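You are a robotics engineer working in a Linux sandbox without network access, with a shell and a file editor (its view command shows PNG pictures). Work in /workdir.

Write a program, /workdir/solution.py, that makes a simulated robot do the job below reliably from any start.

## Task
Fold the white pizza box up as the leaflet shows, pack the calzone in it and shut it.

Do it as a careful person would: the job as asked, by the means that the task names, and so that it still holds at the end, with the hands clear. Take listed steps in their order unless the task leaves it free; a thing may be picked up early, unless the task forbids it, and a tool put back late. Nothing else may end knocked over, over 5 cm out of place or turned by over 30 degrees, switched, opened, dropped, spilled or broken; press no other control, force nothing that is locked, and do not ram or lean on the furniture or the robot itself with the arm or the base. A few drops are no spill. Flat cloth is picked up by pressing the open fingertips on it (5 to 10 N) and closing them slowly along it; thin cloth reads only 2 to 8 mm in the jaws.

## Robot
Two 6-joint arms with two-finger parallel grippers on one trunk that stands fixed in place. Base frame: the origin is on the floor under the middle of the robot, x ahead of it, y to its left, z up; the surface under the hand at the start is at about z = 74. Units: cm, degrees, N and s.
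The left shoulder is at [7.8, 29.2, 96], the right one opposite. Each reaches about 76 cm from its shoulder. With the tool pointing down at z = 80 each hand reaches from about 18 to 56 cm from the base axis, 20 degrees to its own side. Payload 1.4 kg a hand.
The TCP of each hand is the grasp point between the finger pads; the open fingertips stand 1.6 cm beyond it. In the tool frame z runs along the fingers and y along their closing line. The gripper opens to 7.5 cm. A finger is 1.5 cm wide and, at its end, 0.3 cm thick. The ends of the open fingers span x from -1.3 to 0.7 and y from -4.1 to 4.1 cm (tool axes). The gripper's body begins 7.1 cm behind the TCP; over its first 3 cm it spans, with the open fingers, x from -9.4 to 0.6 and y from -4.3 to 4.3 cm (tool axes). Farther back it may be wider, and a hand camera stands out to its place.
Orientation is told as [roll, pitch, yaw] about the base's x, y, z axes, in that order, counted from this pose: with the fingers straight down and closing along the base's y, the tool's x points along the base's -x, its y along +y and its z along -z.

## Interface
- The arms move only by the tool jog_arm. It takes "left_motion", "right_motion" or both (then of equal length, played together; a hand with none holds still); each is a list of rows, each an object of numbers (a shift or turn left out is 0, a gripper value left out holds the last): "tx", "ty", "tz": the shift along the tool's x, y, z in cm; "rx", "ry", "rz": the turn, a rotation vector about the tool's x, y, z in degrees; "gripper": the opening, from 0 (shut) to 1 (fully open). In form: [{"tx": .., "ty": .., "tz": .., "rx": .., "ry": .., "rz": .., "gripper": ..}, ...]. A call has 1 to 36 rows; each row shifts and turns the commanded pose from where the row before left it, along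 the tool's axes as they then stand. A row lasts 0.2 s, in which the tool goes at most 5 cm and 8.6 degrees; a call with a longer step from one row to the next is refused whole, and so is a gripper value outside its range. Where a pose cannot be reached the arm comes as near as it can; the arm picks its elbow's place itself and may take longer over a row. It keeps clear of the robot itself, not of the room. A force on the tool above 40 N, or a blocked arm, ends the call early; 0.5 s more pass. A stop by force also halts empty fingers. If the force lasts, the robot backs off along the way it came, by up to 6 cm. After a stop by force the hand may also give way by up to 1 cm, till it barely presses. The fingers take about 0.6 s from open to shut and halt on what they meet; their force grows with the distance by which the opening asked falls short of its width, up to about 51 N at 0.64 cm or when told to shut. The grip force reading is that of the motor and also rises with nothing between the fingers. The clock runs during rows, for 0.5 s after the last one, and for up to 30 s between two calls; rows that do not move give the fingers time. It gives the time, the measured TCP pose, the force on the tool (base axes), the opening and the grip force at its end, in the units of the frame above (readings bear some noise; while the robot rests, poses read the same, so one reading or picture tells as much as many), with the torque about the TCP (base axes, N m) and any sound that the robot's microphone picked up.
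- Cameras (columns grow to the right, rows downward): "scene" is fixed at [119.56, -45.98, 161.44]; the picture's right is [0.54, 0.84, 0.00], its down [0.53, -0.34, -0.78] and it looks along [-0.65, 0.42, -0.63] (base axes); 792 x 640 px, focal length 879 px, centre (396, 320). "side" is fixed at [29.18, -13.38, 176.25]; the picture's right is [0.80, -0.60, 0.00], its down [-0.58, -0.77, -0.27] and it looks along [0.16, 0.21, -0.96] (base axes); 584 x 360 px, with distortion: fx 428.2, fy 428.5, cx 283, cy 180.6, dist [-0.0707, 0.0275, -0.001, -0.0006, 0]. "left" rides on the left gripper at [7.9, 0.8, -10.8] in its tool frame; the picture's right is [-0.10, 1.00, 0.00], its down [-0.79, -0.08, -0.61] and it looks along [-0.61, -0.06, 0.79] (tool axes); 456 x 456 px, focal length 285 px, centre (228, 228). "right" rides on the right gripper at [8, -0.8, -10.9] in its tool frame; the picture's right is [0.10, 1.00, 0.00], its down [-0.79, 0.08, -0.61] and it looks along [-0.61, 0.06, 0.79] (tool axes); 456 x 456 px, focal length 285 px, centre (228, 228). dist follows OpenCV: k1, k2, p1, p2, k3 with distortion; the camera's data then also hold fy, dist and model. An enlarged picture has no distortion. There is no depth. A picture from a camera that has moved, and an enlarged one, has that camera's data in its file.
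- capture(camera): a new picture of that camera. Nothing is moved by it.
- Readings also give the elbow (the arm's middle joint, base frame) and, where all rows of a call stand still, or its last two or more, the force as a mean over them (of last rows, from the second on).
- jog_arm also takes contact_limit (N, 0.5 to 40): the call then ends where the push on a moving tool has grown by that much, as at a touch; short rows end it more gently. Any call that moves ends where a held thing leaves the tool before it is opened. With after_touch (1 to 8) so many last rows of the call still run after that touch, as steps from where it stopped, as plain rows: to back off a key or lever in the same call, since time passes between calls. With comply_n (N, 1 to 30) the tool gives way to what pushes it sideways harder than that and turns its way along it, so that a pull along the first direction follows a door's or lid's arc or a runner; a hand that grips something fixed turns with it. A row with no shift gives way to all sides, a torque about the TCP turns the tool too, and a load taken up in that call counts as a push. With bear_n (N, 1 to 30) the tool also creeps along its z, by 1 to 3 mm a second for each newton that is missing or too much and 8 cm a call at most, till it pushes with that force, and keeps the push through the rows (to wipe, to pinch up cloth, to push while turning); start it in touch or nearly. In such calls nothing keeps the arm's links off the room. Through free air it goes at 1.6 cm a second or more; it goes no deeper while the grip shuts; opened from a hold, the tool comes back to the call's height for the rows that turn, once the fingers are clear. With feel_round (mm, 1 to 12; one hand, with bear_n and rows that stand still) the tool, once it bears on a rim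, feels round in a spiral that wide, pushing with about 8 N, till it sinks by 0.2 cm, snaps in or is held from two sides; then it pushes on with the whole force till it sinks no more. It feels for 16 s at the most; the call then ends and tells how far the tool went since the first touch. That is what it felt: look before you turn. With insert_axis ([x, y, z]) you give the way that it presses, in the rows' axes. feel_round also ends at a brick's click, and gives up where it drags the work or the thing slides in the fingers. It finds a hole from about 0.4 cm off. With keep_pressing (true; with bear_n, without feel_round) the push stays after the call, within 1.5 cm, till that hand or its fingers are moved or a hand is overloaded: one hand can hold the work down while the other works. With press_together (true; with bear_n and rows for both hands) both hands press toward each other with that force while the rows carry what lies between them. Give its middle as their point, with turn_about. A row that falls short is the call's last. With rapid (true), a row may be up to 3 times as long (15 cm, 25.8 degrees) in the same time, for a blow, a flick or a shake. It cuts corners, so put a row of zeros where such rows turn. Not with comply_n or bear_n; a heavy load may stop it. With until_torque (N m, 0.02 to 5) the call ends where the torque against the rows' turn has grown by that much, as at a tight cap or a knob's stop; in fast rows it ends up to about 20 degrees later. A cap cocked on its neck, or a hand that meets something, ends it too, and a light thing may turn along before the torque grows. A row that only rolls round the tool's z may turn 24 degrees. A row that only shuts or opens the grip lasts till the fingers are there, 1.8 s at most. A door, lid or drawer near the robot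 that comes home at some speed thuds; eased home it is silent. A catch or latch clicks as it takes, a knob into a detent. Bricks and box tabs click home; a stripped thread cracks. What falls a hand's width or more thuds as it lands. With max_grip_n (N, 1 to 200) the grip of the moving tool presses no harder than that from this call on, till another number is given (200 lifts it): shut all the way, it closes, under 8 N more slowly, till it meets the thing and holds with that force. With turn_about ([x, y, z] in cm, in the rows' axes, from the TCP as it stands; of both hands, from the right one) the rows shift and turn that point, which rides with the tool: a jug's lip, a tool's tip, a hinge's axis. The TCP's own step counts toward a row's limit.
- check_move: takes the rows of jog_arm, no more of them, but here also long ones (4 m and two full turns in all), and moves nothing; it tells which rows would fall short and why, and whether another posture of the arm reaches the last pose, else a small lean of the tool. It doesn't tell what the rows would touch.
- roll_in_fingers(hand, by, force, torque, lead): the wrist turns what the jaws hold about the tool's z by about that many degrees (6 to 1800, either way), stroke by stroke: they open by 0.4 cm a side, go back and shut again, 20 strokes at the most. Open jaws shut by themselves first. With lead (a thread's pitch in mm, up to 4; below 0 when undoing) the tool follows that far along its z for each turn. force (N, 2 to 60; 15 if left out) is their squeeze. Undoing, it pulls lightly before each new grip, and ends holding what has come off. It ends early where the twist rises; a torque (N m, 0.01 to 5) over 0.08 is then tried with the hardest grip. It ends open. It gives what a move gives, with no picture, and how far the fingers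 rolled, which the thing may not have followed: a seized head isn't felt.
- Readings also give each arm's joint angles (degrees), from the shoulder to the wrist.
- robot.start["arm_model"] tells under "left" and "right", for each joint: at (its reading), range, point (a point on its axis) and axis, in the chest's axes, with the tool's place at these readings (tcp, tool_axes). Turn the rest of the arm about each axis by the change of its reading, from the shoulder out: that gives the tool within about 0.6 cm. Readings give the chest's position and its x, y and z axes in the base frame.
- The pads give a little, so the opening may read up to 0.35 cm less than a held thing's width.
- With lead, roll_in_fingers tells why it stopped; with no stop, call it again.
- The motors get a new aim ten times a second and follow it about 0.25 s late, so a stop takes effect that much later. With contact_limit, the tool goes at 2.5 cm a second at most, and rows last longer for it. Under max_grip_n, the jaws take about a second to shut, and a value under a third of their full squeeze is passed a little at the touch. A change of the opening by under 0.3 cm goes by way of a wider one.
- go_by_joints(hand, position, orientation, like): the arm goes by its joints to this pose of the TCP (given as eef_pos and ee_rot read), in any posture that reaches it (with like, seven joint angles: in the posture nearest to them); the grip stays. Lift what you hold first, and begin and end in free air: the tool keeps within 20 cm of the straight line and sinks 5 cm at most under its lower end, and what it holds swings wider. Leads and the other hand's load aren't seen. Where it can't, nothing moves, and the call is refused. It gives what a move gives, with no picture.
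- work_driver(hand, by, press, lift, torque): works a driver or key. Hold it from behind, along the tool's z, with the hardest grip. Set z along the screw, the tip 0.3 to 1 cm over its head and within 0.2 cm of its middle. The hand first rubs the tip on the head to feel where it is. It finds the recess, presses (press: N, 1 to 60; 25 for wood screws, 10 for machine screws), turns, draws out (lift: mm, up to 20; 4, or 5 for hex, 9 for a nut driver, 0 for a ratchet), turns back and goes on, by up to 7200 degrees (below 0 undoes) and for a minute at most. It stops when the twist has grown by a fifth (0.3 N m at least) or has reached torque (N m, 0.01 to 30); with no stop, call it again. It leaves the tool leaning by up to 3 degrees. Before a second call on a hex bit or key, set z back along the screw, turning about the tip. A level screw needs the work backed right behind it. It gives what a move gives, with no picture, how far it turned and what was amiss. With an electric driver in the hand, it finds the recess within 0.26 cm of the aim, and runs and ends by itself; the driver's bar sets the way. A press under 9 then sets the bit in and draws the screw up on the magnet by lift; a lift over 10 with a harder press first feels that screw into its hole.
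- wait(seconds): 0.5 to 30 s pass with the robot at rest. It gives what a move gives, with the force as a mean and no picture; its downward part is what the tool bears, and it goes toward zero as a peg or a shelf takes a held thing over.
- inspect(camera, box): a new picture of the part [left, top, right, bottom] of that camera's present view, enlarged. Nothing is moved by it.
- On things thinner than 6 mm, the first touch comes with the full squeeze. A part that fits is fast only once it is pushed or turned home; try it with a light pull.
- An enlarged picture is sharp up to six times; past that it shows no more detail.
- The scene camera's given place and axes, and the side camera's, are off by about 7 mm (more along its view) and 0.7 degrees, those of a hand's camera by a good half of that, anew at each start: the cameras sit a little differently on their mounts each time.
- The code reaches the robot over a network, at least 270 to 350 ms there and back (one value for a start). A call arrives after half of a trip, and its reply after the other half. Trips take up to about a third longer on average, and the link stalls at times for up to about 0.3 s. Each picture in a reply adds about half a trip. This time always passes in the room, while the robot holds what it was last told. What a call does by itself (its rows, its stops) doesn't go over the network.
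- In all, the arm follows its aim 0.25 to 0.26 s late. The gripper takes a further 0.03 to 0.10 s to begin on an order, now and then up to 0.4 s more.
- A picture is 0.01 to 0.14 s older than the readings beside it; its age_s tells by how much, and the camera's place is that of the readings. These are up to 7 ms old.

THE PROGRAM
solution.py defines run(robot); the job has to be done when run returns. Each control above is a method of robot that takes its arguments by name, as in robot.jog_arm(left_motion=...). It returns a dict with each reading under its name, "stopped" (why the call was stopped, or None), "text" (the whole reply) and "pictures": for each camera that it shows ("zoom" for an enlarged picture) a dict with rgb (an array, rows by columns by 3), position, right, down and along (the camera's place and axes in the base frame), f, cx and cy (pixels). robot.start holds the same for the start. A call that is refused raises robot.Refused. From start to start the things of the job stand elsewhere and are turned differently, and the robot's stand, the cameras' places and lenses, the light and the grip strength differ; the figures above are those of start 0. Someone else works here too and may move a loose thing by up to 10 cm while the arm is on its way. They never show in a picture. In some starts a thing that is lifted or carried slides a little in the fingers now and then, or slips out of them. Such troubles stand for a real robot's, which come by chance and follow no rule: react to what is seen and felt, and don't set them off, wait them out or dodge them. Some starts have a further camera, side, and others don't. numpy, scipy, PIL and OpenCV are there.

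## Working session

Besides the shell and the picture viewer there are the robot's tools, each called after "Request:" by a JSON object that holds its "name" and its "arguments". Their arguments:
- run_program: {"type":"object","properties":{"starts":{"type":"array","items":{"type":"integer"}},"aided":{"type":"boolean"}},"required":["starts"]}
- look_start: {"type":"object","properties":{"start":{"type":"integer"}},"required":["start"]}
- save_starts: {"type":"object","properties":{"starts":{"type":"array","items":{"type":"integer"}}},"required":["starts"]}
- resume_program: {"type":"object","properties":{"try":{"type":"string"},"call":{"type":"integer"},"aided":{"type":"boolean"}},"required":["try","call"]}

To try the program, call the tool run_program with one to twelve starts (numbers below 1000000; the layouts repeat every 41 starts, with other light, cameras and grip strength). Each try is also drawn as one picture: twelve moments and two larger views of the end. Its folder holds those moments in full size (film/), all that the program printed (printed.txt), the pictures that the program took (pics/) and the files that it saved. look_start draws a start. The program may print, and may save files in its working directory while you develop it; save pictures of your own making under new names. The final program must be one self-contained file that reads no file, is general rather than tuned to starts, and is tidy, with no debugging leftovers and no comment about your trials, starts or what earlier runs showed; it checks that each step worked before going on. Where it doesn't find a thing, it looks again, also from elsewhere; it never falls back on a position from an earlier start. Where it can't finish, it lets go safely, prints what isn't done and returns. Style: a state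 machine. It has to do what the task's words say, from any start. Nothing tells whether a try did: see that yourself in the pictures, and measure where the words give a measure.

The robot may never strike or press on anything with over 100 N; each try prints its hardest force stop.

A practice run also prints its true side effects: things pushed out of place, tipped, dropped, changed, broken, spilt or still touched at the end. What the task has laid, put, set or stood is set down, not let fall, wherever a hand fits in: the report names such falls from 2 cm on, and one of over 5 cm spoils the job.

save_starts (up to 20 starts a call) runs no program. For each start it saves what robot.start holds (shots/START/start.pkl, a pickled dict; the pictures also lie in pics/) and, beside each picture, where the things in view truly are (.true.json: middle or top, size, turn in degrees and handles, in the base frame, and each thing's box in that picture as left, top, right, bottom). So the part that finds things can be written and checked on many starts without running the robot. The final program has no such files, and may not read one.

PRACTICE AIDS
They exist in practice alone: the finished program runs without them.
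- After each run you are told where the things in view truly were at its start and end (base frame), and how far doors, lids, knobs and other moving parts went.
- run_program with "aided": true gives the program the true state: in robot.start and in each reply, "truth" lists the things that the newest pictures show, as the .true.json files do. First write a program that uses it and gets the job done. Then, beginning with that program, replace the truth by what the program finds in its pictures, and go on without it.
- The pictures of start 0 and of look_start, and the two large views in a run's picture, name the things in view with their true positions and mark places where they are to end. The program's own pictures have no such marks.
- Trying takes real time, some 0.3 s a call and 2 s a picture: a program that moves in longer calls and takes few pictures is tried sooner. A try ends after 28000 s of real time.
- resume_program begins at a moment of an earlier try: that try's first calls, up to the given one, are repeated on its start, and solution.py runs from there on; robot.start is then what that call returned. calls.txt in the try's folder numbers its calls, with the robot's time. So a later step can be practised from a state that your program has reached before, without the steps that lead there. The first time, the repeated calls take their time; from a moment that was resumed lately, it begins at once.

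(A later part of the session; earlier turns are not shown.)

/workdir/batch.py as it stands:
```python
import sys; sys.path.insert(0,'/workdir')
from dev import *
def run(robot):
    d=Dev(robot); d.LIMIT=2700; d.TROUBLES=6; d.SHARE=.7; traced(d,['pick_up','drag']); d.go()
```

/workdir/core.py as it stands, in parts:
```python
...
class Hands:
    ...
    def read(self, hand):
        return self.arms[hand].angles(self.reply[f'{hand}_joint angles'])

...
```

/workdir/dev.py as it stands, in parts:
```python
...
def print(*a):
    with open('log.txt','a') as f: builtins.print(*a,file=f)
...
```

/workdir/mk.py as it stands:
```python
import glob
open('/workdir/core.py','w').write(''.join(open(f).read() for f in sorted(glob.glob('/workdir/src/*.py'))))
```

```bash
cd /workdir; cat dev.py; wc -l src/*.py
```

```text
import os
os.environ['OMP_NUM_THREADS']=os.environ['OPENBLAS_NUM_THREADS']='1'
import builtins, pickle, time, traceback, glob
from core import *
import core
cv2.setNumThreads(1)
np.set_printoptions(suppress=True,precision=2,linewidth=200)
def print(*a):
    with open('log.txt','a') as f: builtins.print(*a,file=f)
core.print=print
def short(k): return ''.join(w[0] for w in k.split())
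def vec(v,n=1): return '('+' '.join(f'{x:.{n}f}' for x in v)+')'
class Spy:
    def __init__(s,robot): s.r=robot; s.start=robot.start; s.Refused=robot.Refused; s.truth={}; s.n=0; s.pics=0; s.take(robot.start)
    def take(s,r):
        for t in r.get('truth') or []: s.truth[t['name'].replace('white pizza box ','').replace('white pizza ','')]=t
    def __getattr__(s,k):
        if k.startswith('__'): raise AttributeError(k)
        def f(**a):
            r=getattr(s.r,k)(**a); s.n+=1; s.take(r); s.pics+=len(r.get('pictures') or {})
            extra=[l[:200] for l in r['text'].split('\n') if l and not l.startswith(('time','left_','right_','chest','stops so far')) and 'joints allow' not in l]
            if extra and k in('jog_arm','wait'): print('  !!',s.n,extra)
            return r
        return f
class Stop(Exception): pass
class Dev(Job):
    FIX=False; STOP=None; LIMIT=3400; TROUBLES=99; SHARE=9
    def __init__(s,robot,start=None):
        s.spy=Spy(robot)
        if start: s.spy.start=start
        else: pickle.dump({k:({c:{**p,'rgb':np.zeros(p['rgb'].shape[:2]+(0,),np.uint8)} for c,p in v.items()} if k=='pictures' else v) for k,v in robot.start.items()},open('start.pkl','wb'))
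        super().__init__(s.spy); s.gauge=np.zeros(3); s.taken=[]; s.t0=time.process_time(); s.shown={}; s.count=Counter()
        view_of=s.eyes.view_of
        def noted(camera,picture,blocks):
            v=view_of(camera,picture,blocks); s.taken.append(dict(camera=camera,pic=s.spy.pics,reply={k:x for k,x in s.hands.reply.items() if k.endswith(('angles','width'))},blocks=blocks)); return v
        s.eyes.view_of=noted
        for name in STATES: setattr(s,name,s.wrapped(name,getattr(s,name)))
    KEEP=('home','box','leaflet','board','edge','strokes','contents','gauge','interrupted')
    def wrapped(s,name,f):
        def g():
            if name!='recover' and s.edge is not None:
                s.dump('state',dict(call=s.spy.n,state=name,errors=s.eyes.errors,aim=s.hands.aim,goal=s.hands.goal,**{k:getattr(s,k) for k in s.KEEP}))
            s.count[name]+=1
            if name==s.STOP or s.hands.reply['time']>s.LIMIT or s.count['recover']>s.TROUBLES or s.count[name]>STATES[name][1]*s.SHARE+1: raise Stop
            if (name,s.spy.n)!=getattr(s,'last',None): print(f"#{s.spy.n} t{s.hands.reply['time']:.0f} cpu{time.process_time()-s.t0:.0f} {name.upper()}")
            r=f()
            if name in('survey','calibrate') and s.box is not None:
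                t=s.true(); print('  ',r,'box',vec(numbers_of(s.box)[:3]),'leaf',s.leaflet,'board',s.board,'edge',s.edge and (round(bearing(s.edge[0])),round(s.edge[1],1)))
                s.dump('views',dict(kind=name,taken=s.taken,true=t and numbers_of(t))); s.taken=[]
                if t and name=='calibrate':
                    s.gauge=numbers_of(s.box)[:3]-numbers_of(t)[:3]; print('   gauge',s.gauge)
                if name=='calibrate':
                    for c,e in s.eyes.errors.items(): print('   ',c,vec(e))
            return r
        return g
    def dump(s,file,x):
        with open(file+'.pkl','ab') as f: pickle.dump(x,f)
    def true(s):
        t=s.spy.truth
        if 'box' not in t: return None
        b=t['box']; yaw=b['yaw']
        if 'front wall' in t and 'back wall' in t and abs(b['tilt'])<3:
            y=bearing(np.array(t['back wall']['pivot'])-t['front wall']['pivot'])-90
            if abs(wrap(y-yaw))<1: yaw=y
        return Box(b['centre'],yaw,{k:v['now'] for k,v in t.items() if 'now' in v})
    def report(s,kind,expected,loose,extra=''):
        t=s.true(); n=len(s.taken)
        s.dump('views',dict(kind=kind,call=s.spy.n,taken=s.taken,expected=numbers_of(expected),loose=loose,got=numbers_of(s.box),true=t and numbers_of(t),gauge=s.gauge,errors=s.eyes.errors)); s.taken=[]
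        A=(t or s.box).angles; line=f'   {kind} {n}v'; bad=False
        if t:
            d=numbers_of(s.box)-numbers_of(t); d[:3]-=s.gauge; d[2]=wrap(d[2]); e=dict(zip(NAMES[1:],d[3:])); e['inner wall']+=e.pop('wall top')
            bad=np.abs(d[:2]).max()>1 or abs(d[2])>3 or max(map(abs,e.values()))>10
            line+=f' err{vec(d[:3])}'*bool(np.abs(d[:2]).max()>.25 or abs(d[2])>.8)+''.join(f' E{short(k)}{v:+.0f}' for k,v in e.items() if abs(v)>3.5)+' BAD'*bool(bad)+f" tilt{s.spy.truth['box']['tilt']}"*(s.spy.truth['box']['tilt']>1)
        if kind=='look':
            line+=f' box{vec(numbers_of(s.box)[:3])} '+' '.join(f'{short(k)}={v:.0f}' for k,v in A.items() if abs(v-s.shown.get(k,0))>2.5 or k in loose); s.shown={k:v if abs(v-s.shown.get(k,0))>2.5 or k in loose else s.shown.get(k,0) for k,v in A.items()}
        print(line+extra)
        if bad and s.FIX: s.box=box_from(numbers_of(t)+np.r_[s.gauge,np.zeros(14)])
    def look(s,expected,loose=()):
        try: super().look(expected,loose)
        finally: s.report('look',expected,loose)
    def aim(s,plan,ways):
        was=s.box; path=None
        try: path=super().aim(plan,ways); return path
        finally: s.report('aim',was,(),f' {plan.hand[0]} c{plan.cost:.1f} z{vec(plan.path[1].axes[:,2]@was.axes)}'+(f' d{vec(path[1].tip-plan.path[1].tip)}' if path else ''))
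    def better_place(s,rate):
        t=time.process_time(); r=super().better_place(rate)
        if r: print(f"   goal {vec(numbers_of(r)[:3])} {time.process_time()-t:.0f}s")
        return r
    def carry(s,p): print('   carry'); super().carry(p)
    def see_board(s,*a):
        r=super().see_board(*a); print('   board',r,s.board,s.spy.truth.get('calzone',{}).get('centre')); return r
    def drag(s,g): print('   drag',g); super().drag(g)
    def slide(s,p): print('   slide'); super().slide(p)
    def see_calzone(s,views,near,span):
        c=super().see_calzone(views,near,span); t=s.spy.truth.get('calzone')
        s.dump('views',dict(kind='calzone',call=s.spy.n,taken=s.taken,near=near,span=span,true=t,errors=s.eyes.errors)); s.taken=[]
        print('   calzone',c and vec(np.r_[c.foot,c.yaw]),t and (t['centre'],t['yaw'])); return c
    def go(s,state='survey'):
        try: s.run(state)
        except Stop: print('STOPPED')
        except Exception: print(traceback.format_exc())
        print(f"END t{s.hands.reply['time']:.0f} cpu{time.process_time()-s.t0:.0f} calls {s.spy.n} pics {s.spy.pics}")
def records(file):
    with open(file,'rb') as f:
        while True:
            try: yield pickle.load(f)
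            except EOFError: return
def resumed(robot,folder,call,cls=Dev):
    folder=glob.glob(f'/workdir/runs/{folder}*')[0]; st=pickle.load(open(folder+'/start.pkl','rb')); pickle.dump(st,open('start.pkl','wb'))
    r=[r for r in records(folder+'/state.pkl') if r['call']==call][0]
    s=cls(robot,st); s.spy.n=call; s.hands.note(robot.start if 'left_joint angles' in robot.start else s.spy.wait(seconds=.5))
    for k in s.KEEP: setattr(s,k,r.get(k))
    s.eyes.errors=r['errors']; s.hands.aim=r['aim']; s.hands.goal=r['goal']
    if '094_' in folder: s.eyes.errors=pickle.load(open(f'/tmp/err{folder[-3:]}.pkl','rb')); s.box=Box(s.box.middle[:2]-s.gauge[:2],s.box.yaw-s.gauge[2],s.box.angles); s.gauge=s.gauge*0
    s.eyes.relax([])
    if '094_' in folder: [s.hands.settle(h) for h in HANDS]
    return s,r['state']
def traced(s,states,quiet=()):
    """Write the hands' places, and the true angles, after each move of a stroke."""
    hands=s.hands; play=hands.play; s.on=False
    def g(paths,*a,**k):
        r=play(paths,*a,**k); names=[f.name for f in traceback.extract_stack()]
        if 'travel' in names or 'lookout' in names or 'unpin' in names: return r
        state=[n for n in names if n in STATES or n in('break_crease','slide','carry','sweep','pick_up','drag')][-1]
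        seen=state in states
        if seen and (state!='break_crease' or k.get('max_grip_n')==14 or a==(1.0,)): s.spy.capture(camera='scene' if state!='break_crease' else list(paths)[0])
        t=s.true() or s.box; loc=lambda x:vec((x-s.box.middle)@s.box.axes)
        line=f"{s.spy.n} {state}"
        for h in paths:
            p=paths[h][-1]; line+=f" {h[0]} goal{loc(p.tip)} lag{vec((p.tip-hands.pose(h)[0])@s.box.axes)} rot{vec(to_vector(p.axes@hands.pose(h)[1].T)@s.box.axes,0)} f{vec(hands.goal[h].force@s.box.axes,0)} w{hands.opening(h):.2f}"
        if seen:
            line+=' |'+''.join(f' {short(k)}{v:.0f}' for k,v in t.angles.items() if abs(v-s.traced.get(k,0))>1.5); s.traced.update({k:v for k,v in t.angles.items() if abs(v-s.traced.get(k,0))>1.5})
            line+=f" b{vec(np.r_[((t.middle+np.r_[s.gauge[:2],0]-s.box.middle)@s.box.axes)[:2],wrap(t.yaw+s.gauge[2]-s.box.yaw)])}"+f" tilt{s.spy.truth['box']['tilt']}"*(s.spy.truth['box']['tilt']>0.5)
            c=s.spy.truth.get('calzone')
            if state in('pack','pick_up','drag') and c: line+=f" cz{c['centre']} {c['yaw']} tip{vec(hands.pose(list(paths)[0])[0])}"
        with open('trace.txt','a') as f: builtins.print(line,r or '',file=f)
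        return r
    s.traced={}; hands.play=g
    85 src/a_base.py
   184 src/b_arm.py
   135 src/c_box.py
   136 src/d_hands.py
   244 src/e_plan.py
   278 src/f_work.py
   345 src/g_folds.py
   250 src/h_see.py
   319 src/i_eyes.py
   288 src/j_work.py
   434 src/k_job.py
  2698 total
```

```bash
cd /workdir; cat > mkb.py <<'E'
dev=open('dev.py').read().replace('from core import *\nimport core\n','').replace('core.print=print\n','')
head,rest=dev.split('import builtins',1)
head+="import sys, types\n__name__='core'\nsys.modules['core']=types.ModuleType('core')\n"
open('solution.py','w').write(head+open('core.py').read()+"\nsys.modules['core'].__dict__.update(globals())\nimport builtins"+rest+open('batch.py').read().split('from dev import *')[1])
E
python3 mk.py; python3 mkb.py; mkdir -p /tmp/t; cd /tmp/t; python3 - <<'E'
import runpy,pickle
g=runpy.run_path('/workdir/solution.py')
b=g['Box']([30,0,74],10,{})
print(len(pickle.dumps([b,g['Block'],g['Job']])))
E
cd /workdir; cat src/k_job.py
```

```text
# ---------------------------------------------------------------- the job

EARS = [f'{side} {end} ear' for end in ENDS for side in SIDES]
WINGS = [f'{side} lid wing' for side in SIDES]
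SIDE_WALLS = [f'{side} side' for side in SIDES]
RAISED = {'front wall': 51, 'wall top': 3, 'inner wall': 27}
SPRUNG = {'front wall': 52, 'wall top': 36, 'inner wall': 76}
AJAR = {'back wall': 42, 'lid': 19}
CREASED = 18
SOFT_GRIP = 5
# What each state is to bring about, and how often it may be entered.
STATES = {
    'survey': ('finding the blank, the leaflet and the board', 3),
    'calibrate': ('measuring the arms against the blank', 3),
    'crease_front': ('creasing the inner wall', 9),
    'raise_sides': ('raising the side walls', 20),
    'fold_ears': ('folding the ears in', 16),
    'square_sides': ('setting the side walls upright', 20),
    'raise_front': ('raising the front wall', 8),
    'roll_front': ('rolling the inner wall in and latching it', 9),
    'fold_flap': ('folding the flap of the lid', 10),
    'fold_wings': ('folding the wings of the lid', 22),
    'raise_lid': ('raising the back wall and the lid', 7),
    'pack': ('packing the calzone', 9),
    'shut_lid': ('shutting the lid', 7),
    'press_lid': ('pressing the lid home', 8),
    'return_board': ('putting the serving board back', 7),
    'finish': ('clearing the hands', 4),
    'move_board': ('sliding the serving board aside', 9),
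    'recover': ('getting clear and finding the box again', 25)}
ASIDES = ('move_board', 'recover')


class Job(Worker):
    """The state machine. Each state takes one step, looks at the outcome and names the state that follows."""

    def __init__(self, robot):
        super().__init__(robot)
        self.views, self.interrupted = [], 'survey'

    def run(self, state='survey'):
        visits = Counter()
        while state:
            visits[state] += 1
            if visits[state] > STATES[state][1]:
                return self.give_up(self.interrupted if state in ASIDES else state)
            before = self.box
            try:
                following = getattr(self, state)()
            except (Trouble, self.hands.robot.Refused) as trouble:
                print(f'Trouble while {STATES[state][0]}: {trouble}')
                self.interrupted = self.interrupted if state in ASIDES else state
                self.setbacks += 1
                following = 'move_board' if isinstance(trouble, Cramped) else 'recover'
            if 'recover' not in (state, following):
                in_vain = state == following and np.abs(numbers_of(self.box) - numbers_of(before))[3:].max() < 5
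                self.setbacks = self.setbacks + 0.35 if in_vain else 0
            state = following
        print('The box is folded, the calzone is in it and the lid is shut.')

    def give_up(self, state):
        with suppress(Trouble, self.hands.robot.Refused):
            self.let_go()
        left = list(STATES)[list(STATES).index(state):-3] or [state]
        print('Not done: ' + '; '.join(STATES[name][0] for name in left) + '.')

    def recover(self):
        self.let_go()
        if self.edge:
            self.look(self.box, self.handled)
        return self.interrupted

    def move_board(self):
        """Make room for the box; the board is put back at the end."""
        self.locate_board()
        self.home = self.board if self.home is None else self.home
        goal = self.aside()
        if goal is None:
            return self.interrupted
        self.strokes['board'] += 1
        self.drag(goal)
        return 'move_board'

    def survey(self):
        """Find the blank and what stands round it, from more lookouts if the first are not enough."""
        views = []
        for k, posture in enumerate(LOOKOUTS):
            views += self.lookout(posture)
            if k in (0, 3):
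                views += [self.eyes.take(camera) for camera in self.eyes.fixed]
            self.box = self.eyes.find_blank(views) if k else None
            if self.box and self.find_things(views):
                self.views = views
                return 'calibrate'
        raise Trouble('they are not all to be seen')

    def find_things(self, views):
        views = [view.without(map(self.box.outline, NAMES)) for view in views]
        self.leaflet, self.board = find_leaflet(views), find_board(views)
        return self.leaflet is not None and self.board is not None

    def calibrate(self):
        """Each hand looks at the blank from many sides, which tells how its arm and its camera err."""
        views, targets = self.views, self.box.at(np.array([0, -9, 9, 0, 0]), np.array([0, 0, 0, -12, 18]))
        points = edges_of(self.box, self.box.middle + Z * 99).points
        for hand in HANDS:
            plans = [plan for plan in self.outlooks(hand, targets, (24, 32), 300) if self.in_sight(plan, points).sum() > 70]
            for plan in tour(plans, self.hands.joints(hand), 8):
                with suppress(Trouble):
                    self.approach(plan)
                    views.append(self.eyes.take(hand, self.screens))
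                    self.box = self.eyes.align(views, views[-1:], self.box)
                    for each in HANDS:
                        self.hands.settle(each)
        views = [view for view in views if self.eyes.shows(view, self.box)]
        if min(sum(view.camera == hand for view in views) for hand in HANDS) < 4 or not self.find_things(views):
            return 'survey'
        self.box = self.eyes.align(views, [], self.box)
        self.edge = find_edge([view.without(map(self.box.outline, NAMES), self.things) for view in views], self.box, self.leaflet[2] + 90)
        self.views = []
        return 'crease_front' if self.edge else 'survey'

    def crease_front(self):
        """The inner wall's edge is bent up now, while a hand still has room to pinch it."""
        if sum(self.box.angles[name] for name in FRONT) > CREASED:
            return 'raise_sides'
        self.break_crease('inner wall')
        return 'crease_front'

    def wanting(self, names, angle, ease):
        """Those of these creases that are not folded far enough; each stroke on one lowers the demand."""
        return [name for name in names if self.box.angles[name] < angle - ease * min(self.strokes[name], 3)]

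    def one_of(self, names):
        """The first of these; after each setback, the next."""
        return names[int(self.setbacks) % len(names)]

    def fold(self, name, stroke, top, hold, rest):
        """One more pinch or sweep on a panel. Where the finger has slipped off before, it goes in deeper."""
        slips = min(self.strokes['slip', name], 2)
        if self.box.angles[name] < CREASED + 4.5 * slips:
            self.break_crease(name)
        else:
            self.sweep(partial(stroke, name=name, top=top + 3 * min(self.strokes[name], 3), lap=1.2 + 0.45 * slips), name, hold, rest)
            self.strokes[name if self.box.angles[name] > rest - 20 else ('slip', name)] += 1

    def raise_sides(self):
        names = self.wanting(SIDE_WALLS, 86, 4)
        if not names:
            return 'fold_ears'
        self.fold(self.one_of(sorted(names, key=lambda name: -round(self.box.angles[name] / 10))), side_sweep, 162, 25, 89)
        return 'raise_sides'

    def fold_ears(self):
        names, hands = self.wanting(EARS, 88, 3), self.hands
        if not names:
            return 'square_sides'
        name = self.one_of(sorted(names, key=lambda name: self.choose(ear_sweep(self.box, name))[0]))
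        hand, path, _ = self.begin(partial(ear_sweep, name=name))
        self.come_down(hand, path)
        hands.track({hand: path[2:3]}, 3)
        hands.move(hand, path[3:5])
        self.come_down(hand, path[4:])
        hands.move(hand, path[6:8], 1.0)
        if not hands.track({hand: path[8:-2]}, 4, jam=2):
            raise Trouble('an ear has jammed')
        hands.wait(15)
        hands.move(hand, path[-2:], 1.5)
        hands.settle(hand)
        self.strokes[name] += 1
        self.look(self.box.folded({PANELS[name].parent: 78, name: 92}), [PANELS[name].parent, name])
        return 'fold_ears'

    def square_sides(self):
        """A side wall that leans out holds its ear too high for the inner wall to roll over it."""
        for name in SIDE_WALLS:
            if self.box.angles[name] < 87 - 3 * self.strokes['upright', name]:
                hand, path, _ = self.begin(partial(uprighting, name=name))
                self.hold_wall(hand, path)
                self.strokes['upright', name] += 1
                self.look(self.box.folded({name: 90}), [name])
                return 'square_sides'
        return 'raise_front'

    def raise_front(self):
        hands = self.hands
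        if self.box.angles['front wall'] > 35:
            return 'roll_front'
        hand, path, _ = self.begin(front_raise, lambda box: front_roll(box.folded(RAISED)))
        self.come_down(hand, path)
        hands.move(hand, path[2:5], 1.0)
        hands.track({hand: path[5:]})
        hands.wait(10)
        end = path[-1]._replace(force=NO_FORCE)
        hands.move(hand, [end._replace(tip=end.tip + Z * up - self.box.v * out) for up, out in ((1.5, 1), (3, 4), (3, 8))], 1.5)
        hands.settle(hand)
        self.look(self.box.folded(RAISED), ['front wall'])
        return 'raise_front'

    def roll_front(self):
        """Roll the inner wall in, squeeze the double wall flat, and press on its top until the tabs click home."""
        hands = self.hands
        if self.box.latched:
            return 'fold_flap'
        hand, path, _ = self.begin(partial(front_roll, wider=self.strokes['roll'] % 3 * 0.4))
        self.strokes['roll'] += 1
        wall, clicks = path[-1], hands.clicks
        self.come_down(hand, path)
        hands.move(hand, path[2:4], 1.0)
        hands.track({hand: path[4:6]}, 6)
        for pose in path[6:-2]:
            hands.track({hand: [pose]}, 8, free=self.box.v, max_grip_n=25)
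            if hands.pose(hand)[0][2] > pose.tip[2] + 2:
                break
        for lean, down in ((0, 26), (0, 31), (-10, 31), (-16, 31), (0, 35)):
            astride = 0.5 < hands.opening(hand) < 3.2 and hands.pose(hand)[0][2] < wall.tip[2] + 2.2
            if not astride or hands.clicks >= clicks + 2:
                break
            grip = wall._replace(axes=turn(self.box.u, lean) @ wall.axes, force=NO_FORCE)
            loosened = [shut_jaws(grip, hands.opening(hand) + 0.4)] * 4 * (down > 26)
            if not hands.play({hand: loosened + [grip] * 7}, max_grip_n=FULL_GRIP) and 0.5 < hands.opening(hand) < 1.25:
                pressing = wall._replace(force=-Z * down, spot=HEEL)
                hands.play({hand: [pressing] * 6}, max_grip_n=4)
                hands.play({hand: [shut_jaws(pressing, 1.3)] * 6})
        loose = hands.goal[hand]._replace(gap=hands.opening(hand) + 2, force=NO_FORCE, tip=hands.pose(hand)[0] + Z * 0.7)
        hands.move(hand, [loose] * 4 + [loose._replace(tip=loose.tip + Z * 7)], max_grip_n=FULL_GRIP)
        hands.settle(hand)
        if hands.clicks >= clicks + 2:
            self.look(self.box.folded(LATCHED))
        else:
            self.look(self.box.folded(LATCHED if hands.clicks > clicks else SPRUNG), ['front wall'])
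        for name in SIDE_WALLS:
            self.strokes['upright', name] = 0
        return 'roll_front' if self.box.latched else 'square_sides'

    def flap_wanting(self):
        return self.wanting(['lid flap'], 54, 3)

    def fold_flap(self):
        """The flap is folded only part of the way, as its spring is what holds the lid shut."""
        if not self.flap_wanting():
            return 'fold_wings'
        self.fold('lid flap', lid_sweep, 115, 3, 62)
        return 'fold_flap'

    def fold_wings(self):
        names = self.wanting(WINGS, 92, 1)
        if not names:
            return 'fold_flap' if self.flap_wanting() else 'raise_lid'
        self.fold(self.one_of(sorted(names, key=lambda name: -round(self.box.angles[name] / 10))), lid_sweep, 165, 25, 94)
        return 'fold_wings'

    def raise_lid(self):
        hands = self.hands
        if self.box.slope > 8:
            return 'pack'
        hand, path, _ = self.begin(hoist)
        hands.move(hand, path[1:2], 2)
        hands.move(hand, path[2:3] * 5, max_grip_n=12)
        hands.move(hand, [pose._replace(force=Z * 2) for pose in path[3:-2]], 1.5)
        hands.wait(8)
        hands.move(hand, path[-4:-6:-1], 1.5)
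        loose = shut_jaws(path[-5], 2.5)
        hands.move(hand, [loose] * 4 + [loose._replace(tip=loose.tip + Z * 8)], max_grip_n=FULL_GRIP)
        hands.settle(hand)
        self.look(self.box.folded({'back wall': 14, 'lid': -2.5}), ['back wall'])
        return 'raise_lid'

    def see_calzone(self, views, near, span):
        """Where the calzone lies, on the board, on the table or in the box; None if these views do not show it."""
        place = find_calzone(views, near, span)
        if place is None:
            return None
        foot = np.r_[place[:2], TABLE]
        in_box = np.abs((foot - self.box.middle) @ self.box.axes).max() < 8
        height = CARD if in_box else BOARD * (block_gap(foot, board_blocks(self.board)[:1]) < 0)
        place, score = fit_calzone(views, place, height)
        return Lie(np.r_[place[:2], TABLE + height], place[2]) if score > 0.3 else None

    def locate_calzone(self):
        """Find the calzone and its board, from the lookouts if need be. Gives the calzone and the views of it."""
        for views in self.glances():
            self.see_board(views)
            calzone = self.see_calzone(views, (self.board + self.box.middle) / 2, 32)
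            if calzone:
                return calzone, views
        raise Trouble('the calzone is not to be seen')

    def pack_plans(self, calzone, box):
        """The cost of packing the calzone in a box, and the best plans to pick it up and to put it down."""
        best, beside = (np.inf, None, None), [board_blocks(self.board)[0], calzone_block(calzone)]
        things = leaflet_blocks(self.leaflet)
        picks = [pick for arm in self.arms.values() for pick in feasible(arm, pick_ways(calzone), things, box.blocks(), beside, 6)]
        for pick in picks:
            worse = pick.cost - min(other.cost for other in picks)
            for put in feasible(pick.arm, put_ways(box, pick.path[2], calzone), things, box.blocks(), most=1):
                best = min(best, (2 * worse + put.cost, pick, put), key=lambda plans: plans[0])
        return best

    def pack(self):
        hands = self.hands
        calzone, views = self.locate_calzone()
        ends = calzone.foot + level(calzone.yaw) * np.array([[-5.2], [5.2]])
        if np.abs((ends - self.box.middle) @ self.box.axes).max() < 8.3:
            self.contents = [calzone_block(calzone)]
            return 'shut_lid'
        self.arrange(lambda box, _: self.pack_plans(calzone, box)[0])
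        _, pick, put = self.pack_plans(calzone, self.box)
        if pick is None:
            raise Trouble('no arm reaches both the calzone and the box')
        hand = pick.hand
        self.make_way(pick)
        self.make_way(put)
        self.approach(pick)
        close = [self.eyes.take(camera, points=calzone.foot + RING * 12) for camera in (hand, *self.eyes.fixed)]
        seen = self.see_calzone(close, calzone.foot, 4)
        if seen is None or np.linalg.norm(seen.foot - calzone.foot) > 1.8 or abs(wrap(seen.yaw - calzone.yaw, 180)) > 15:
            return 'pack'
        calzone = self.see_calzone(views + close, calzone.foot, 4) or seen
        path = nearest_path(pick_ways(calzone), pick.path[1], 0)
        if self.pick_up(hand, path):
            self.travel(hand, put.q[0], 0, SOFT_GRIP, load=5)
        if hands.opening(hand) > 2 and hands.goal[hand].gap == 0:
            path = nearest_path(put_ways(self.box, path[2], calzone), put.path[1], 0)
            hands.move(hand, [shut_jaws(pose) for pose in path[1:3]], 1.5, max_grip_n=SOFT_GRIP)
            hands.move(hand, path[3:4] * 4 + path[4:], 2)
        hands.settle(hand)
        self.look(self.box)
        return 'pack'

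    def pick_up(self, hand, path):
        """Grip the calzone gently and lift it, unless the jaws have caught only its narrow end or its top."""
        hands = self.hands
        self.come_down(hand, path)
        hands.track({hand: path[2:3]}, 3)
        grip = shut_jaws(hands.goal[hand])
        grip = grip._replace(force=grip.force - Z * 1.5)
        hands.move(hand, [shut_jaws(grip, JAWS)] * 3 + [grip] * 9, max_grip_n=SOFT_GRIP)
        if hands.opening(hand) < 4.9 - 0.4 * self.strokes['pick']:
            self.strokes['pick'] += 1
            hands.move(hand, path[2:3] * 4 + path[3:], 2)
            return False
        hands.move(hand, [shut_jaws(path[3])], 1.5, max_grip_n=SOFT_GRIP)
        return hands.opening(hand) > 2

    def shut_lid(self):
        """One hand brings the lid over from behind while the other tucks its flap in behind the front wall."""
        hands = self.hands
        if self.box.slope > 150:
            return 'press_lid'
        hand, path, tuck = self.begin(shut)
        other, over = OTHER[hand], len(path) - len(TUCK)
        self.come_down(hand, path)
        hands.move(hand, path[2:4], 1.0)
        if not hands.track({hand: path[4:over]}, 3, jam=1.3):
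            self.back_off(hand, path[:over])
            raise Trouble('a wing has caught on a side wall')
        for deeper in (0, 0.5, 1, None):
            hands.move(other, tuck[4:6], 2)
            if deeper is None:
                self.back_off(hand, path[:over])
                raise Trouble('the flap does not go in behind the front wall')
            both = {hand: path[over:], other: [pose._replace(tip=pose.tip + self.box.v * deeper) for pose in tuck[5:]]}
            if hands.track({each: both[each][1:TUCKED] for each in HANDS}, 6, 1.0, jam=1.5):
                break
            hands.play({each: both[each][TUCKED - 3::-2] for each in HANDS}, 1.5)
        hands.play({each: [pose for pose in both[each][TUCKED:] for _ in range(2)] for each in HANDS}, 1.5)
        hands.move(other, tuck[:1])
        hands.settle(other)
        self.pin = None
        self.back_off(hand, path[:over])
        hands.wait(10)
        self.look(self.box.folded(SHUT), ['back wall', 'lid flap'])
        return 'shut_lid'

    def back_off(self, hand, path):
        """Let the lid spring open again, with the hand that pushed it going back along its path."""
        here = np.argmin([np.linalg.norm(pose.tip - self.hands.pose(hand)[0]) for pose in path])
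        self.hands.move(hand, [pose._replace(force=NO_FORCE) for pose in path[here:6:-1]] + path[:1], 1.8)
        self.hands.settle(hand)
        self.box = self.box.folded(AJAR)

    def press_lid(self):
        """A lid whose flap is in, but not all the way, is pressed down near its front edge."""
        hands = self.hands
        if self.box.slope < 150:
            return 'shut_lid'
        if self.is_shut():
            return 'return_board'
        hand, path, _ = self.begin(press)
        self.come_down(hand, path)
        hands.track({hand: path[2:]}, 4, 1.0)
        hands.wait(5)
        hands.move(hand, path[1::-1], 1.5)
        hands.settle(hand)
        self.strokes['press'] += 1
        self.look(self.box.folded(SHUT), ['back wall'])
        return 'press_lid'

    def is_shut(self):
        return self.box.slope > (177 if self.strokes['press'] else 179.5)

    def return_board(self):
        if self.home is None:
            return 'finish'
        self.locate_board()
        if self.displacement < 2.5 and abs(wrap(self.board[2] - self.home[2], 180)) < 12:
            return 'finish'
        self.drag(self.home)
        return 'return_board'

    def finish(self):
        for hand in HANDS:
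            self.travel(hand, mirrored(PARKING[1], hand), 0)
        self.look(self.box, ['back wall'])
        return None if self.is_shut() else 'press_lid'


def tour(plans, start, count):
    """Some of the plans, with postures as unlike as can be, in an order that keeps the ways between them short."""
    postures, chosen = np.array([start] + [plan.q[0] for plan in plans]), [0]
    apart = np.linalg.norm((postures[:, None] - postures) * [1.5, 1.5, 1.5, 1, 1, 0.5], axis=-1)
    for _ in range(min(count, len(plans))):
        chosen.append(apart[chosen].min(0).argmax())
    order = [chosen.pop(0)]
    while chosen:
        order.append(chosen.pop(apart[order[-1], chosen].argmin()))
    return [plans[k - 1] for k in order[1:]]


def run(robot):
    Job(robot).run()Traceback (most recent call last):
  File "<stdin>", line 4, in <module>
_pickle.PicklingError: Can't pickle <class '<run_path>.Block'>: import of module '<run_path>' failed
```

```bash
cd /workdir; python3 - <<'E'
s=open('mkb.py').read()
s=s.replace("__dict__.update(globals())\\n","__dict__.update(globals())\\nfor _c in list(globals().values()):\\n    if isinstance(_c,type) and _c.__module__=='<run_path>': _c.__module__='core'\\n")
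open('mkb.py','w').write(s)
E
python3 mkb.py; cd /tmp/t; python3 - <<'E'
import runpy,pickle
g=runpy.run_path('/workdir/solution.py')
b=g['Box']([30,0,74],10,{})
print(len(pickle.dumps([b,g['Block'],g['Job']])))
print([k for k,c in g.items() if isinstance(c,type) and c.__module__=='core'])
E
```

```text
891
['Trouble', 'Cramped', 'Arm', 'Panel', 'Block', 'Box', 'Pose', 'Hands', 'Ways', 'Plan', 'Roads', 'Stroke', 'Bench', 'Lie', 'Shape', 'Edges', 'View', 'Fit', 'Eyes', 'Worker', 'Job', 'Spy', 'Stop', 'Dev']
```

Request:
{"name": "run_program", "arguments": {"starts": [290,297,262,255,287,291,295,302,304,305,307,315], "aided": true}}

```text
start 290: the program ran to its end; ended at 1786 s after 930 calls; force stops 0; side effects: none; picture: runs/104_start290/film.png
truly, at the start (base frame, cm): white pizza box middle [31.5, 11.8, 74.1], turned 38.0 degrees; calzone middle [53.4, -13.2, 76.7], turned 169.0 degrees; white pizza box inside top [31.4, 12.0, 74.3], turned 38.0 degrees; white pizza box back wall middle [24.2, 21.2, 74.1], turned to -0.0 degrees (shut 90.0, open 0.0); white pizza box right back ear middle [33.2, 28.1, 74.1], turned to 0.0 degrees (shut 90.0, open 0.0); white pizza box right side middle [40.4, 18.8, 74.1], turned to 0.0 degrees (shut 90.0, open 0.0); white pizza box left back ear middle [15.4, 14.1, 74.1], turned to 0.0 degrees (shut 90.0, open 0.0); white pizza box left side middle [22.6, 4.9, 74.1], turned to 0.0 degrees (shut 90.0, open 0.0); white pizza box lid middle [17.3, 30.1, 74.1], turned to 0.0 degrees (shut 90.0, open 0.0); pizza box leaflet middle [44.5, 38.6, 87.3], turned -61.0 degrees; white pizza box front wall middle [38.8, 2.5, 74.1], turned to -0.0 degrees (shut 90.0, open 0.0); white pizza box right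 lid wing middle [25.1, 36.7, 74.1], turned to 0.0 degrees (shut 90.0, open 0.0); white pizza box left lid wing middle [9.0, 24.0, 74.1], turned to 0.0 degrees (shut 90.0, open 0.0); white pizza box right front ear middle [47.7, 9.5, 74.1], turned to -0.0 degrees (shut 90.0, open 0.0); white pizza box wall top middle [40.6, 0.2, 74.1], turned to -0.0 degrees (shut 90.0, open 0.0); white pizza box left front ear middle [29.8, -4.4, 74.1], turned to -0.0 degrees (shut 90.0, open 0.0)
truly, at the end (base frame, cm): white pizza box middle [29.7, -2.9, 74.1], turned 3.0 degrees; calzone middle [30.0, -3.3, 75.8], turned 158.0 degrees; white pizza box inside top [29.7, -2.7, 74.3], turned 3.0 degrees; pizza box leaflet middle [44.5, 38.6, 87.3], turned -61.0 degrees; white pizza box wall top middle [30.1, -11.8, 79.4], turned to 92.3 degrees (shut 90.0, open 0.0); white pizza box front wall middle [30.1, -12.1, 76.8], turned to 89.5 degrees (shut 90.0, open 0.0); white pizza box left front ear middle [24.3, -12.0, 76.8], turned to 89.6 degrees (shut 90.0, open 0.0); white pizza box inner wall middle [30.0, -11.4, 76.8], turned to 86.9 degrees (shut 90.0, open 0.0); white pizza box lid flap middle [30.0, -10.9, 76.6], turned to 85.7 degrees (shut 90.0, open 0.0); white pizza box right front ear middle [35.8, -11.5, 76.8], turned to 89.6 degrees (shut 90.0, open 0.0)
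truly, parts that move: white pizza box back wall turns from 90 (shut) to 0 (open) degrees: -0 at the start, -2.1 to 90.5 on the way, 88 at the end; white pizza box right back ear turns from 90 (shut) to 0 (open) degrees: 0 at the start, -74 to 161.8 on the way, 89.9 at the end; white pizza box right side turns from 90 (shut) to 0 (open) degrees: 0 at the start, 0 to 159.5 on the way, 89.6 at the end; white pizza box left back ear turns from 90 (shut) to 0 (open) degrees: 0 at the start, -28.2 to 151.4 on the way, 89.8 at the end; white pizza box left side turns from 90 (shut) to 0 (open) degrees: 0 at the start, 0 to 147 on the way, 89.6 at the end; white pizza box lid turns from 90 (shut) to 0 (open) degrees: 0 at the start, -3.4 to 94.1 on the way, 94.1 at the end; white pizza box front wall turns from 90 (shut) to 0 (open) degrees: -0 at the start, -1 to 90.7 on the way, 89.5 at the end; white pizza box right lid wing turns from 90 (shut) to 0 (open) degrees: 0 at the start, 0 to 161.6 on the way, 93.9 at the end

start 297: the program ran to its end; ended at 2104 s after 1103 calls; force stops 1, the hardest at 40 N; side effects: none; picture: runs/104_start297/film.png
truly, at the start (base frame, cm): white pizza box middle [26.8, 20.2, 74.1], turned 74.0 degrees; calzone middle [47.1, -1.3, 76.7], turned -128.0 degrees; white pizza box inside top [26.6, 20.2, 74.3], turned 74.0 degrees; white pizza box right side middle [29.9, 31.0, 74.1], turned to -0.0 degrees (shut 90.0, open 0.0); pizza box leaflet middle [48.2, 41.5, 87.3], turned -45.0 degrees; white pizza box right front ear middle [41.2, 27.7, 74.1], turned to -0.0 degrees (shut 90.0, open 0.0); white pizza box right back ear middle [18.7, 34.3, 74.1], turned to 0.0 degrees (shut 90.0, open 0.0);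 white pizza box front wall middle [38.1, 16.9, 74.1], turned to -0.0 degrees (shut 90.0, open 0.0); white pizza box back wall middle [15.4, 23.5, 74.1], turned to -0.0 degrees (shut 90.0, open 0.0); white pizza box wall top middle [41.0, 16.0, 74.1], turned to -0.0 degrees (shut 90.0, open 0.0); white pizza box inner wall middle [43.8, 15.2, 74.1], turned to -0.0 degrees (shut 90.0, open 0.0); white pizza box left side middle [23.6, 9.3, 74.1], turned to 0.0 degrees (shut 90.0, open 0.0); white pizza box right lid wing middle [7.1, 36.6, 74.1], turned to 0.0 degrees (shut 90.0, open 0.0); white pizza box left front ear middle [34.9, 6.0, 74.1], turned to -0.0 degrees (shut 90.0, open 0.0); white pizza box left back ear middle [12.3, 12.6, 74.1], turned to 0.0 degrees (shut 90.0, open 0.0); white pizza box lid middle [4.6, 26.6, 74.1], turned to -0.0 degrees (shut 90.0, open 0.0)
truly, at the end (base frame, cm): white pizza box middle [30.2, 15.0, 74.1], turned -151.0 degrees; calzone middle [30.4, 14.4, 75.8], turned 121.0 degrees; white pizza box inside top [30.3, 14.8, 74.3], turned -151.0 degrees; white pizza box lid middle [30.5, 14.3, 79.1], turned to 94.4 degrees (shut 90.0, open 0.0); white pizza box right lid wing middle [23.3, 10.7, 77.0], turned to 93.7 degrees (shut 90.0, open 0.0); white pizza box right side middle [22.6, 10.8, 76.8], turned to 90.5 degrees (shut 90.0, open 0.0); white pizza box right back ear middle [29.5, 4.5, 76.8], turned to 90.0 degrees (shut 90.0, open 0.0); white pizza box wall top middle [25.9, 22.7, 79.5], turned to 86.3 degrees (shut 90.0, open 0.0); white pizza box back wall middle [34.7, 6.9, 76.8], turned to 87.8 degrees (shut 90.0, open 0.0); white pizza box right front ear middle [20.9, 19.9, 76.8], turned to 89.6 degrees (shut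 90.0, open 0.0); white pizza box inner wall middle [26.1, 22.4, 76.9], turned to 92.9 degrees (shut 90.0, open 0.0); white pizza box lid flap middle [26.3, 22.0, 76.6], turned to 85.4 degrees (shut 90.0, open 0.0); white pizza box front wall middle [25.7, 23.0, 76.8], turned to 89.5 degrees (shut 90.0, open 0.0); white pizza box left back ear middle [39.5, 10.0, 76.8], turned to 89.5 degrees (shut 90.0, open 0.0); white pizza box left lid wing middle [37.3, 18.4, 77.1], turned to 98.7 degrees (shut 90.0, open 0.0); white pizza box left side middle [37.8, 19.2, 76.8], turned to 89.7 degrees (shut 90.0, open 0.0)
truly, parts that move: white pizza box right side turns from 90 (shut) to 0 (open) degrees: -0 at the start, -0 to 158.2 on the way, 90.5 at the end; white pizza box right front ear turns from 90 (shut) to 0 (open) degrees: -0 at the start, -69.6 to 158.4 on the way, 89.6 at the end; white pizza box right back ear turns from 90 (shut) to 0 (open) degrees: 0 at the start, -69.6 to 154.5 on the way, 90 at the end; white pizza box front wall turns from 90 (shut) to 0 (open) degrees: -0 at the start, -5.4 to 90.7 on the way, 89.5 at the end; white pizza box back wall turns from 90 (shut) to 0 (open) degrees: -0 at the start, -1.9 to 90.5 on the way, 87.8 at the end; white pizza box wall top turns from 90 (shut) to 0 (open) degrees: -0 at the start, -0 to 91.7 on the way, 86.3 at the end; white pizza box inner wall turns from 90 (shut) to 0 (open) degrees: -0 at the start, -0.2 to 117 on the way, 92.9 at the end; white pizza box left side turns from 90 (shut) to 0 (open) degrees: 0 at the start, 0 to 150.8 on the way, 89.7 at the end

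start 262: the program ran to its end; ended at 293 s after 122 calls; force stops 0; side effects: none; picture: runs/104_start262/film.png
truly, at the start (base frame, cm): white pizza box middle [35.1, 16.4, 74.1], turned -17.0 degrees; calzone middle [54.6, -19.5, 76.7], turned 132.0 degrees; white pizza box inside top [35.2, 16.6, 74.3], turned -17.0 degrees; white pizza box back wall middle [38.6, 27.7, 74.1], turned to -0.0 degrees (shut 90.0, open 0.0); white pizza box left side middle [24.3, 19.8, 74.1], turned to 0.0 degrees (shut 90.0, open 0.0); white pizza box left back ear middle [27.8, 31.0, 74.1], turned to 0.0 degrees (shut 90.0, open 0.0); white pizza box right side middle [45.9, 13.1, 74.1], turned to 0.0 degrees (shut 90.0, open 0.0); white pizza box front wall middle [31.6, 5.1, 74.1], turned to -0.0 degrees (shut 90.0, open 0.0); white pizza box right back ear middle [49.4, 24.3, 74.1], turned to 0.0 degrees (shut 90.0, open 0.0); white pizza box left front ear middle [20.8, 8.5, 74.1], turned to -0.0 degrees (shut 90.0, open 0.0); white pizza box wall top middle [30.7, 2.3, 74.1], turned to -0.0 degrees (shut 90.0, open 0.0); white pizza box lid middle [42.0, 38.5, 74.1], turned to 0.0 degrees (shut 90.0, open 0.0); white pizza box left lid wing middle [32.2, 41.9, 74.1], turned to 0.0 degrees (shut 90.0, open 0.0); white pizza box right front ear middle [42.4, 1.8, 74.1], turned to -0.0 degrees (shut 90.0, open 0.0); white pizza box inner wall middle [29.8, -0.5, 74.1], turned to -0.0 degrees (shut 90.0, open 0.0); white pizza box right lid wing middle [51.9, 35.8, 74.1], turned to 0.0 degrees (shut 90.0, open 0.0)
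truly, at the end (base frame, cm): white pizza box middle [35.7, 19.8, 74.2], turned -19.0 degrees; calzone middle [54.6, -19.5, 76.7], turned 132.0 degrees; white pizza box inside top [35.8, 20.0, 74.3], turned -19.0 degrees; white pizza box inner wall middle [30.0, 3.1, 75.0], turned to 12.7 degrees (shut 90.0, open 0.0); white pizza box wall top middle [30.9, 5.8, 74.2], turned to 5.0 degrees (shut 90.0, open 0.0); white pizza box front wall middle [31.9, 8.6, 74.2], turned to -0.6 degrees (shut 90.0, open 0.0); white pizza box right front ear middle [42.6, 5.1, 74.2], turned to 0.4 degrees (shut 90.0, open 0.0); white pizza box left front ear middle [21.2, 12.3, 74.2], turned to 0.0 degrees (shut 90.0, open 0.0); white pizza box right side middle [46.4, 16.2, 74.2], turned to 0.1 degrees (shut 90.0, open 0.0); white pizza box left side middle [25.0, 23.5, 74.2], turned to 0.1 degrees (shut 90.0, open 0.0); serving board middle [54.6, -19.4, 74.6], turned 42.0 degrees; white pizza box back wall middle [39.5, 31.0, 74.2], turned to 0.1 degrees (shut 90.0, open 0.0); white pizza box right back ear middle [50.2, 27.3, 74.2], turned to 0.0 degrees (shut 90.0, open 0.0); white pizza box left back ear middle [28.8, 34.6, 74.2], turned to 0.1 degrees (shut 90.0, open 0.0); pizza box leaflet middle [68.9, 15.8, 87.3], turned -98.0 degrees; white pizza box lid middle [43.1, 41.7, 74.1], turned to 0.1 degrees (shut 90.0, open 0.0)
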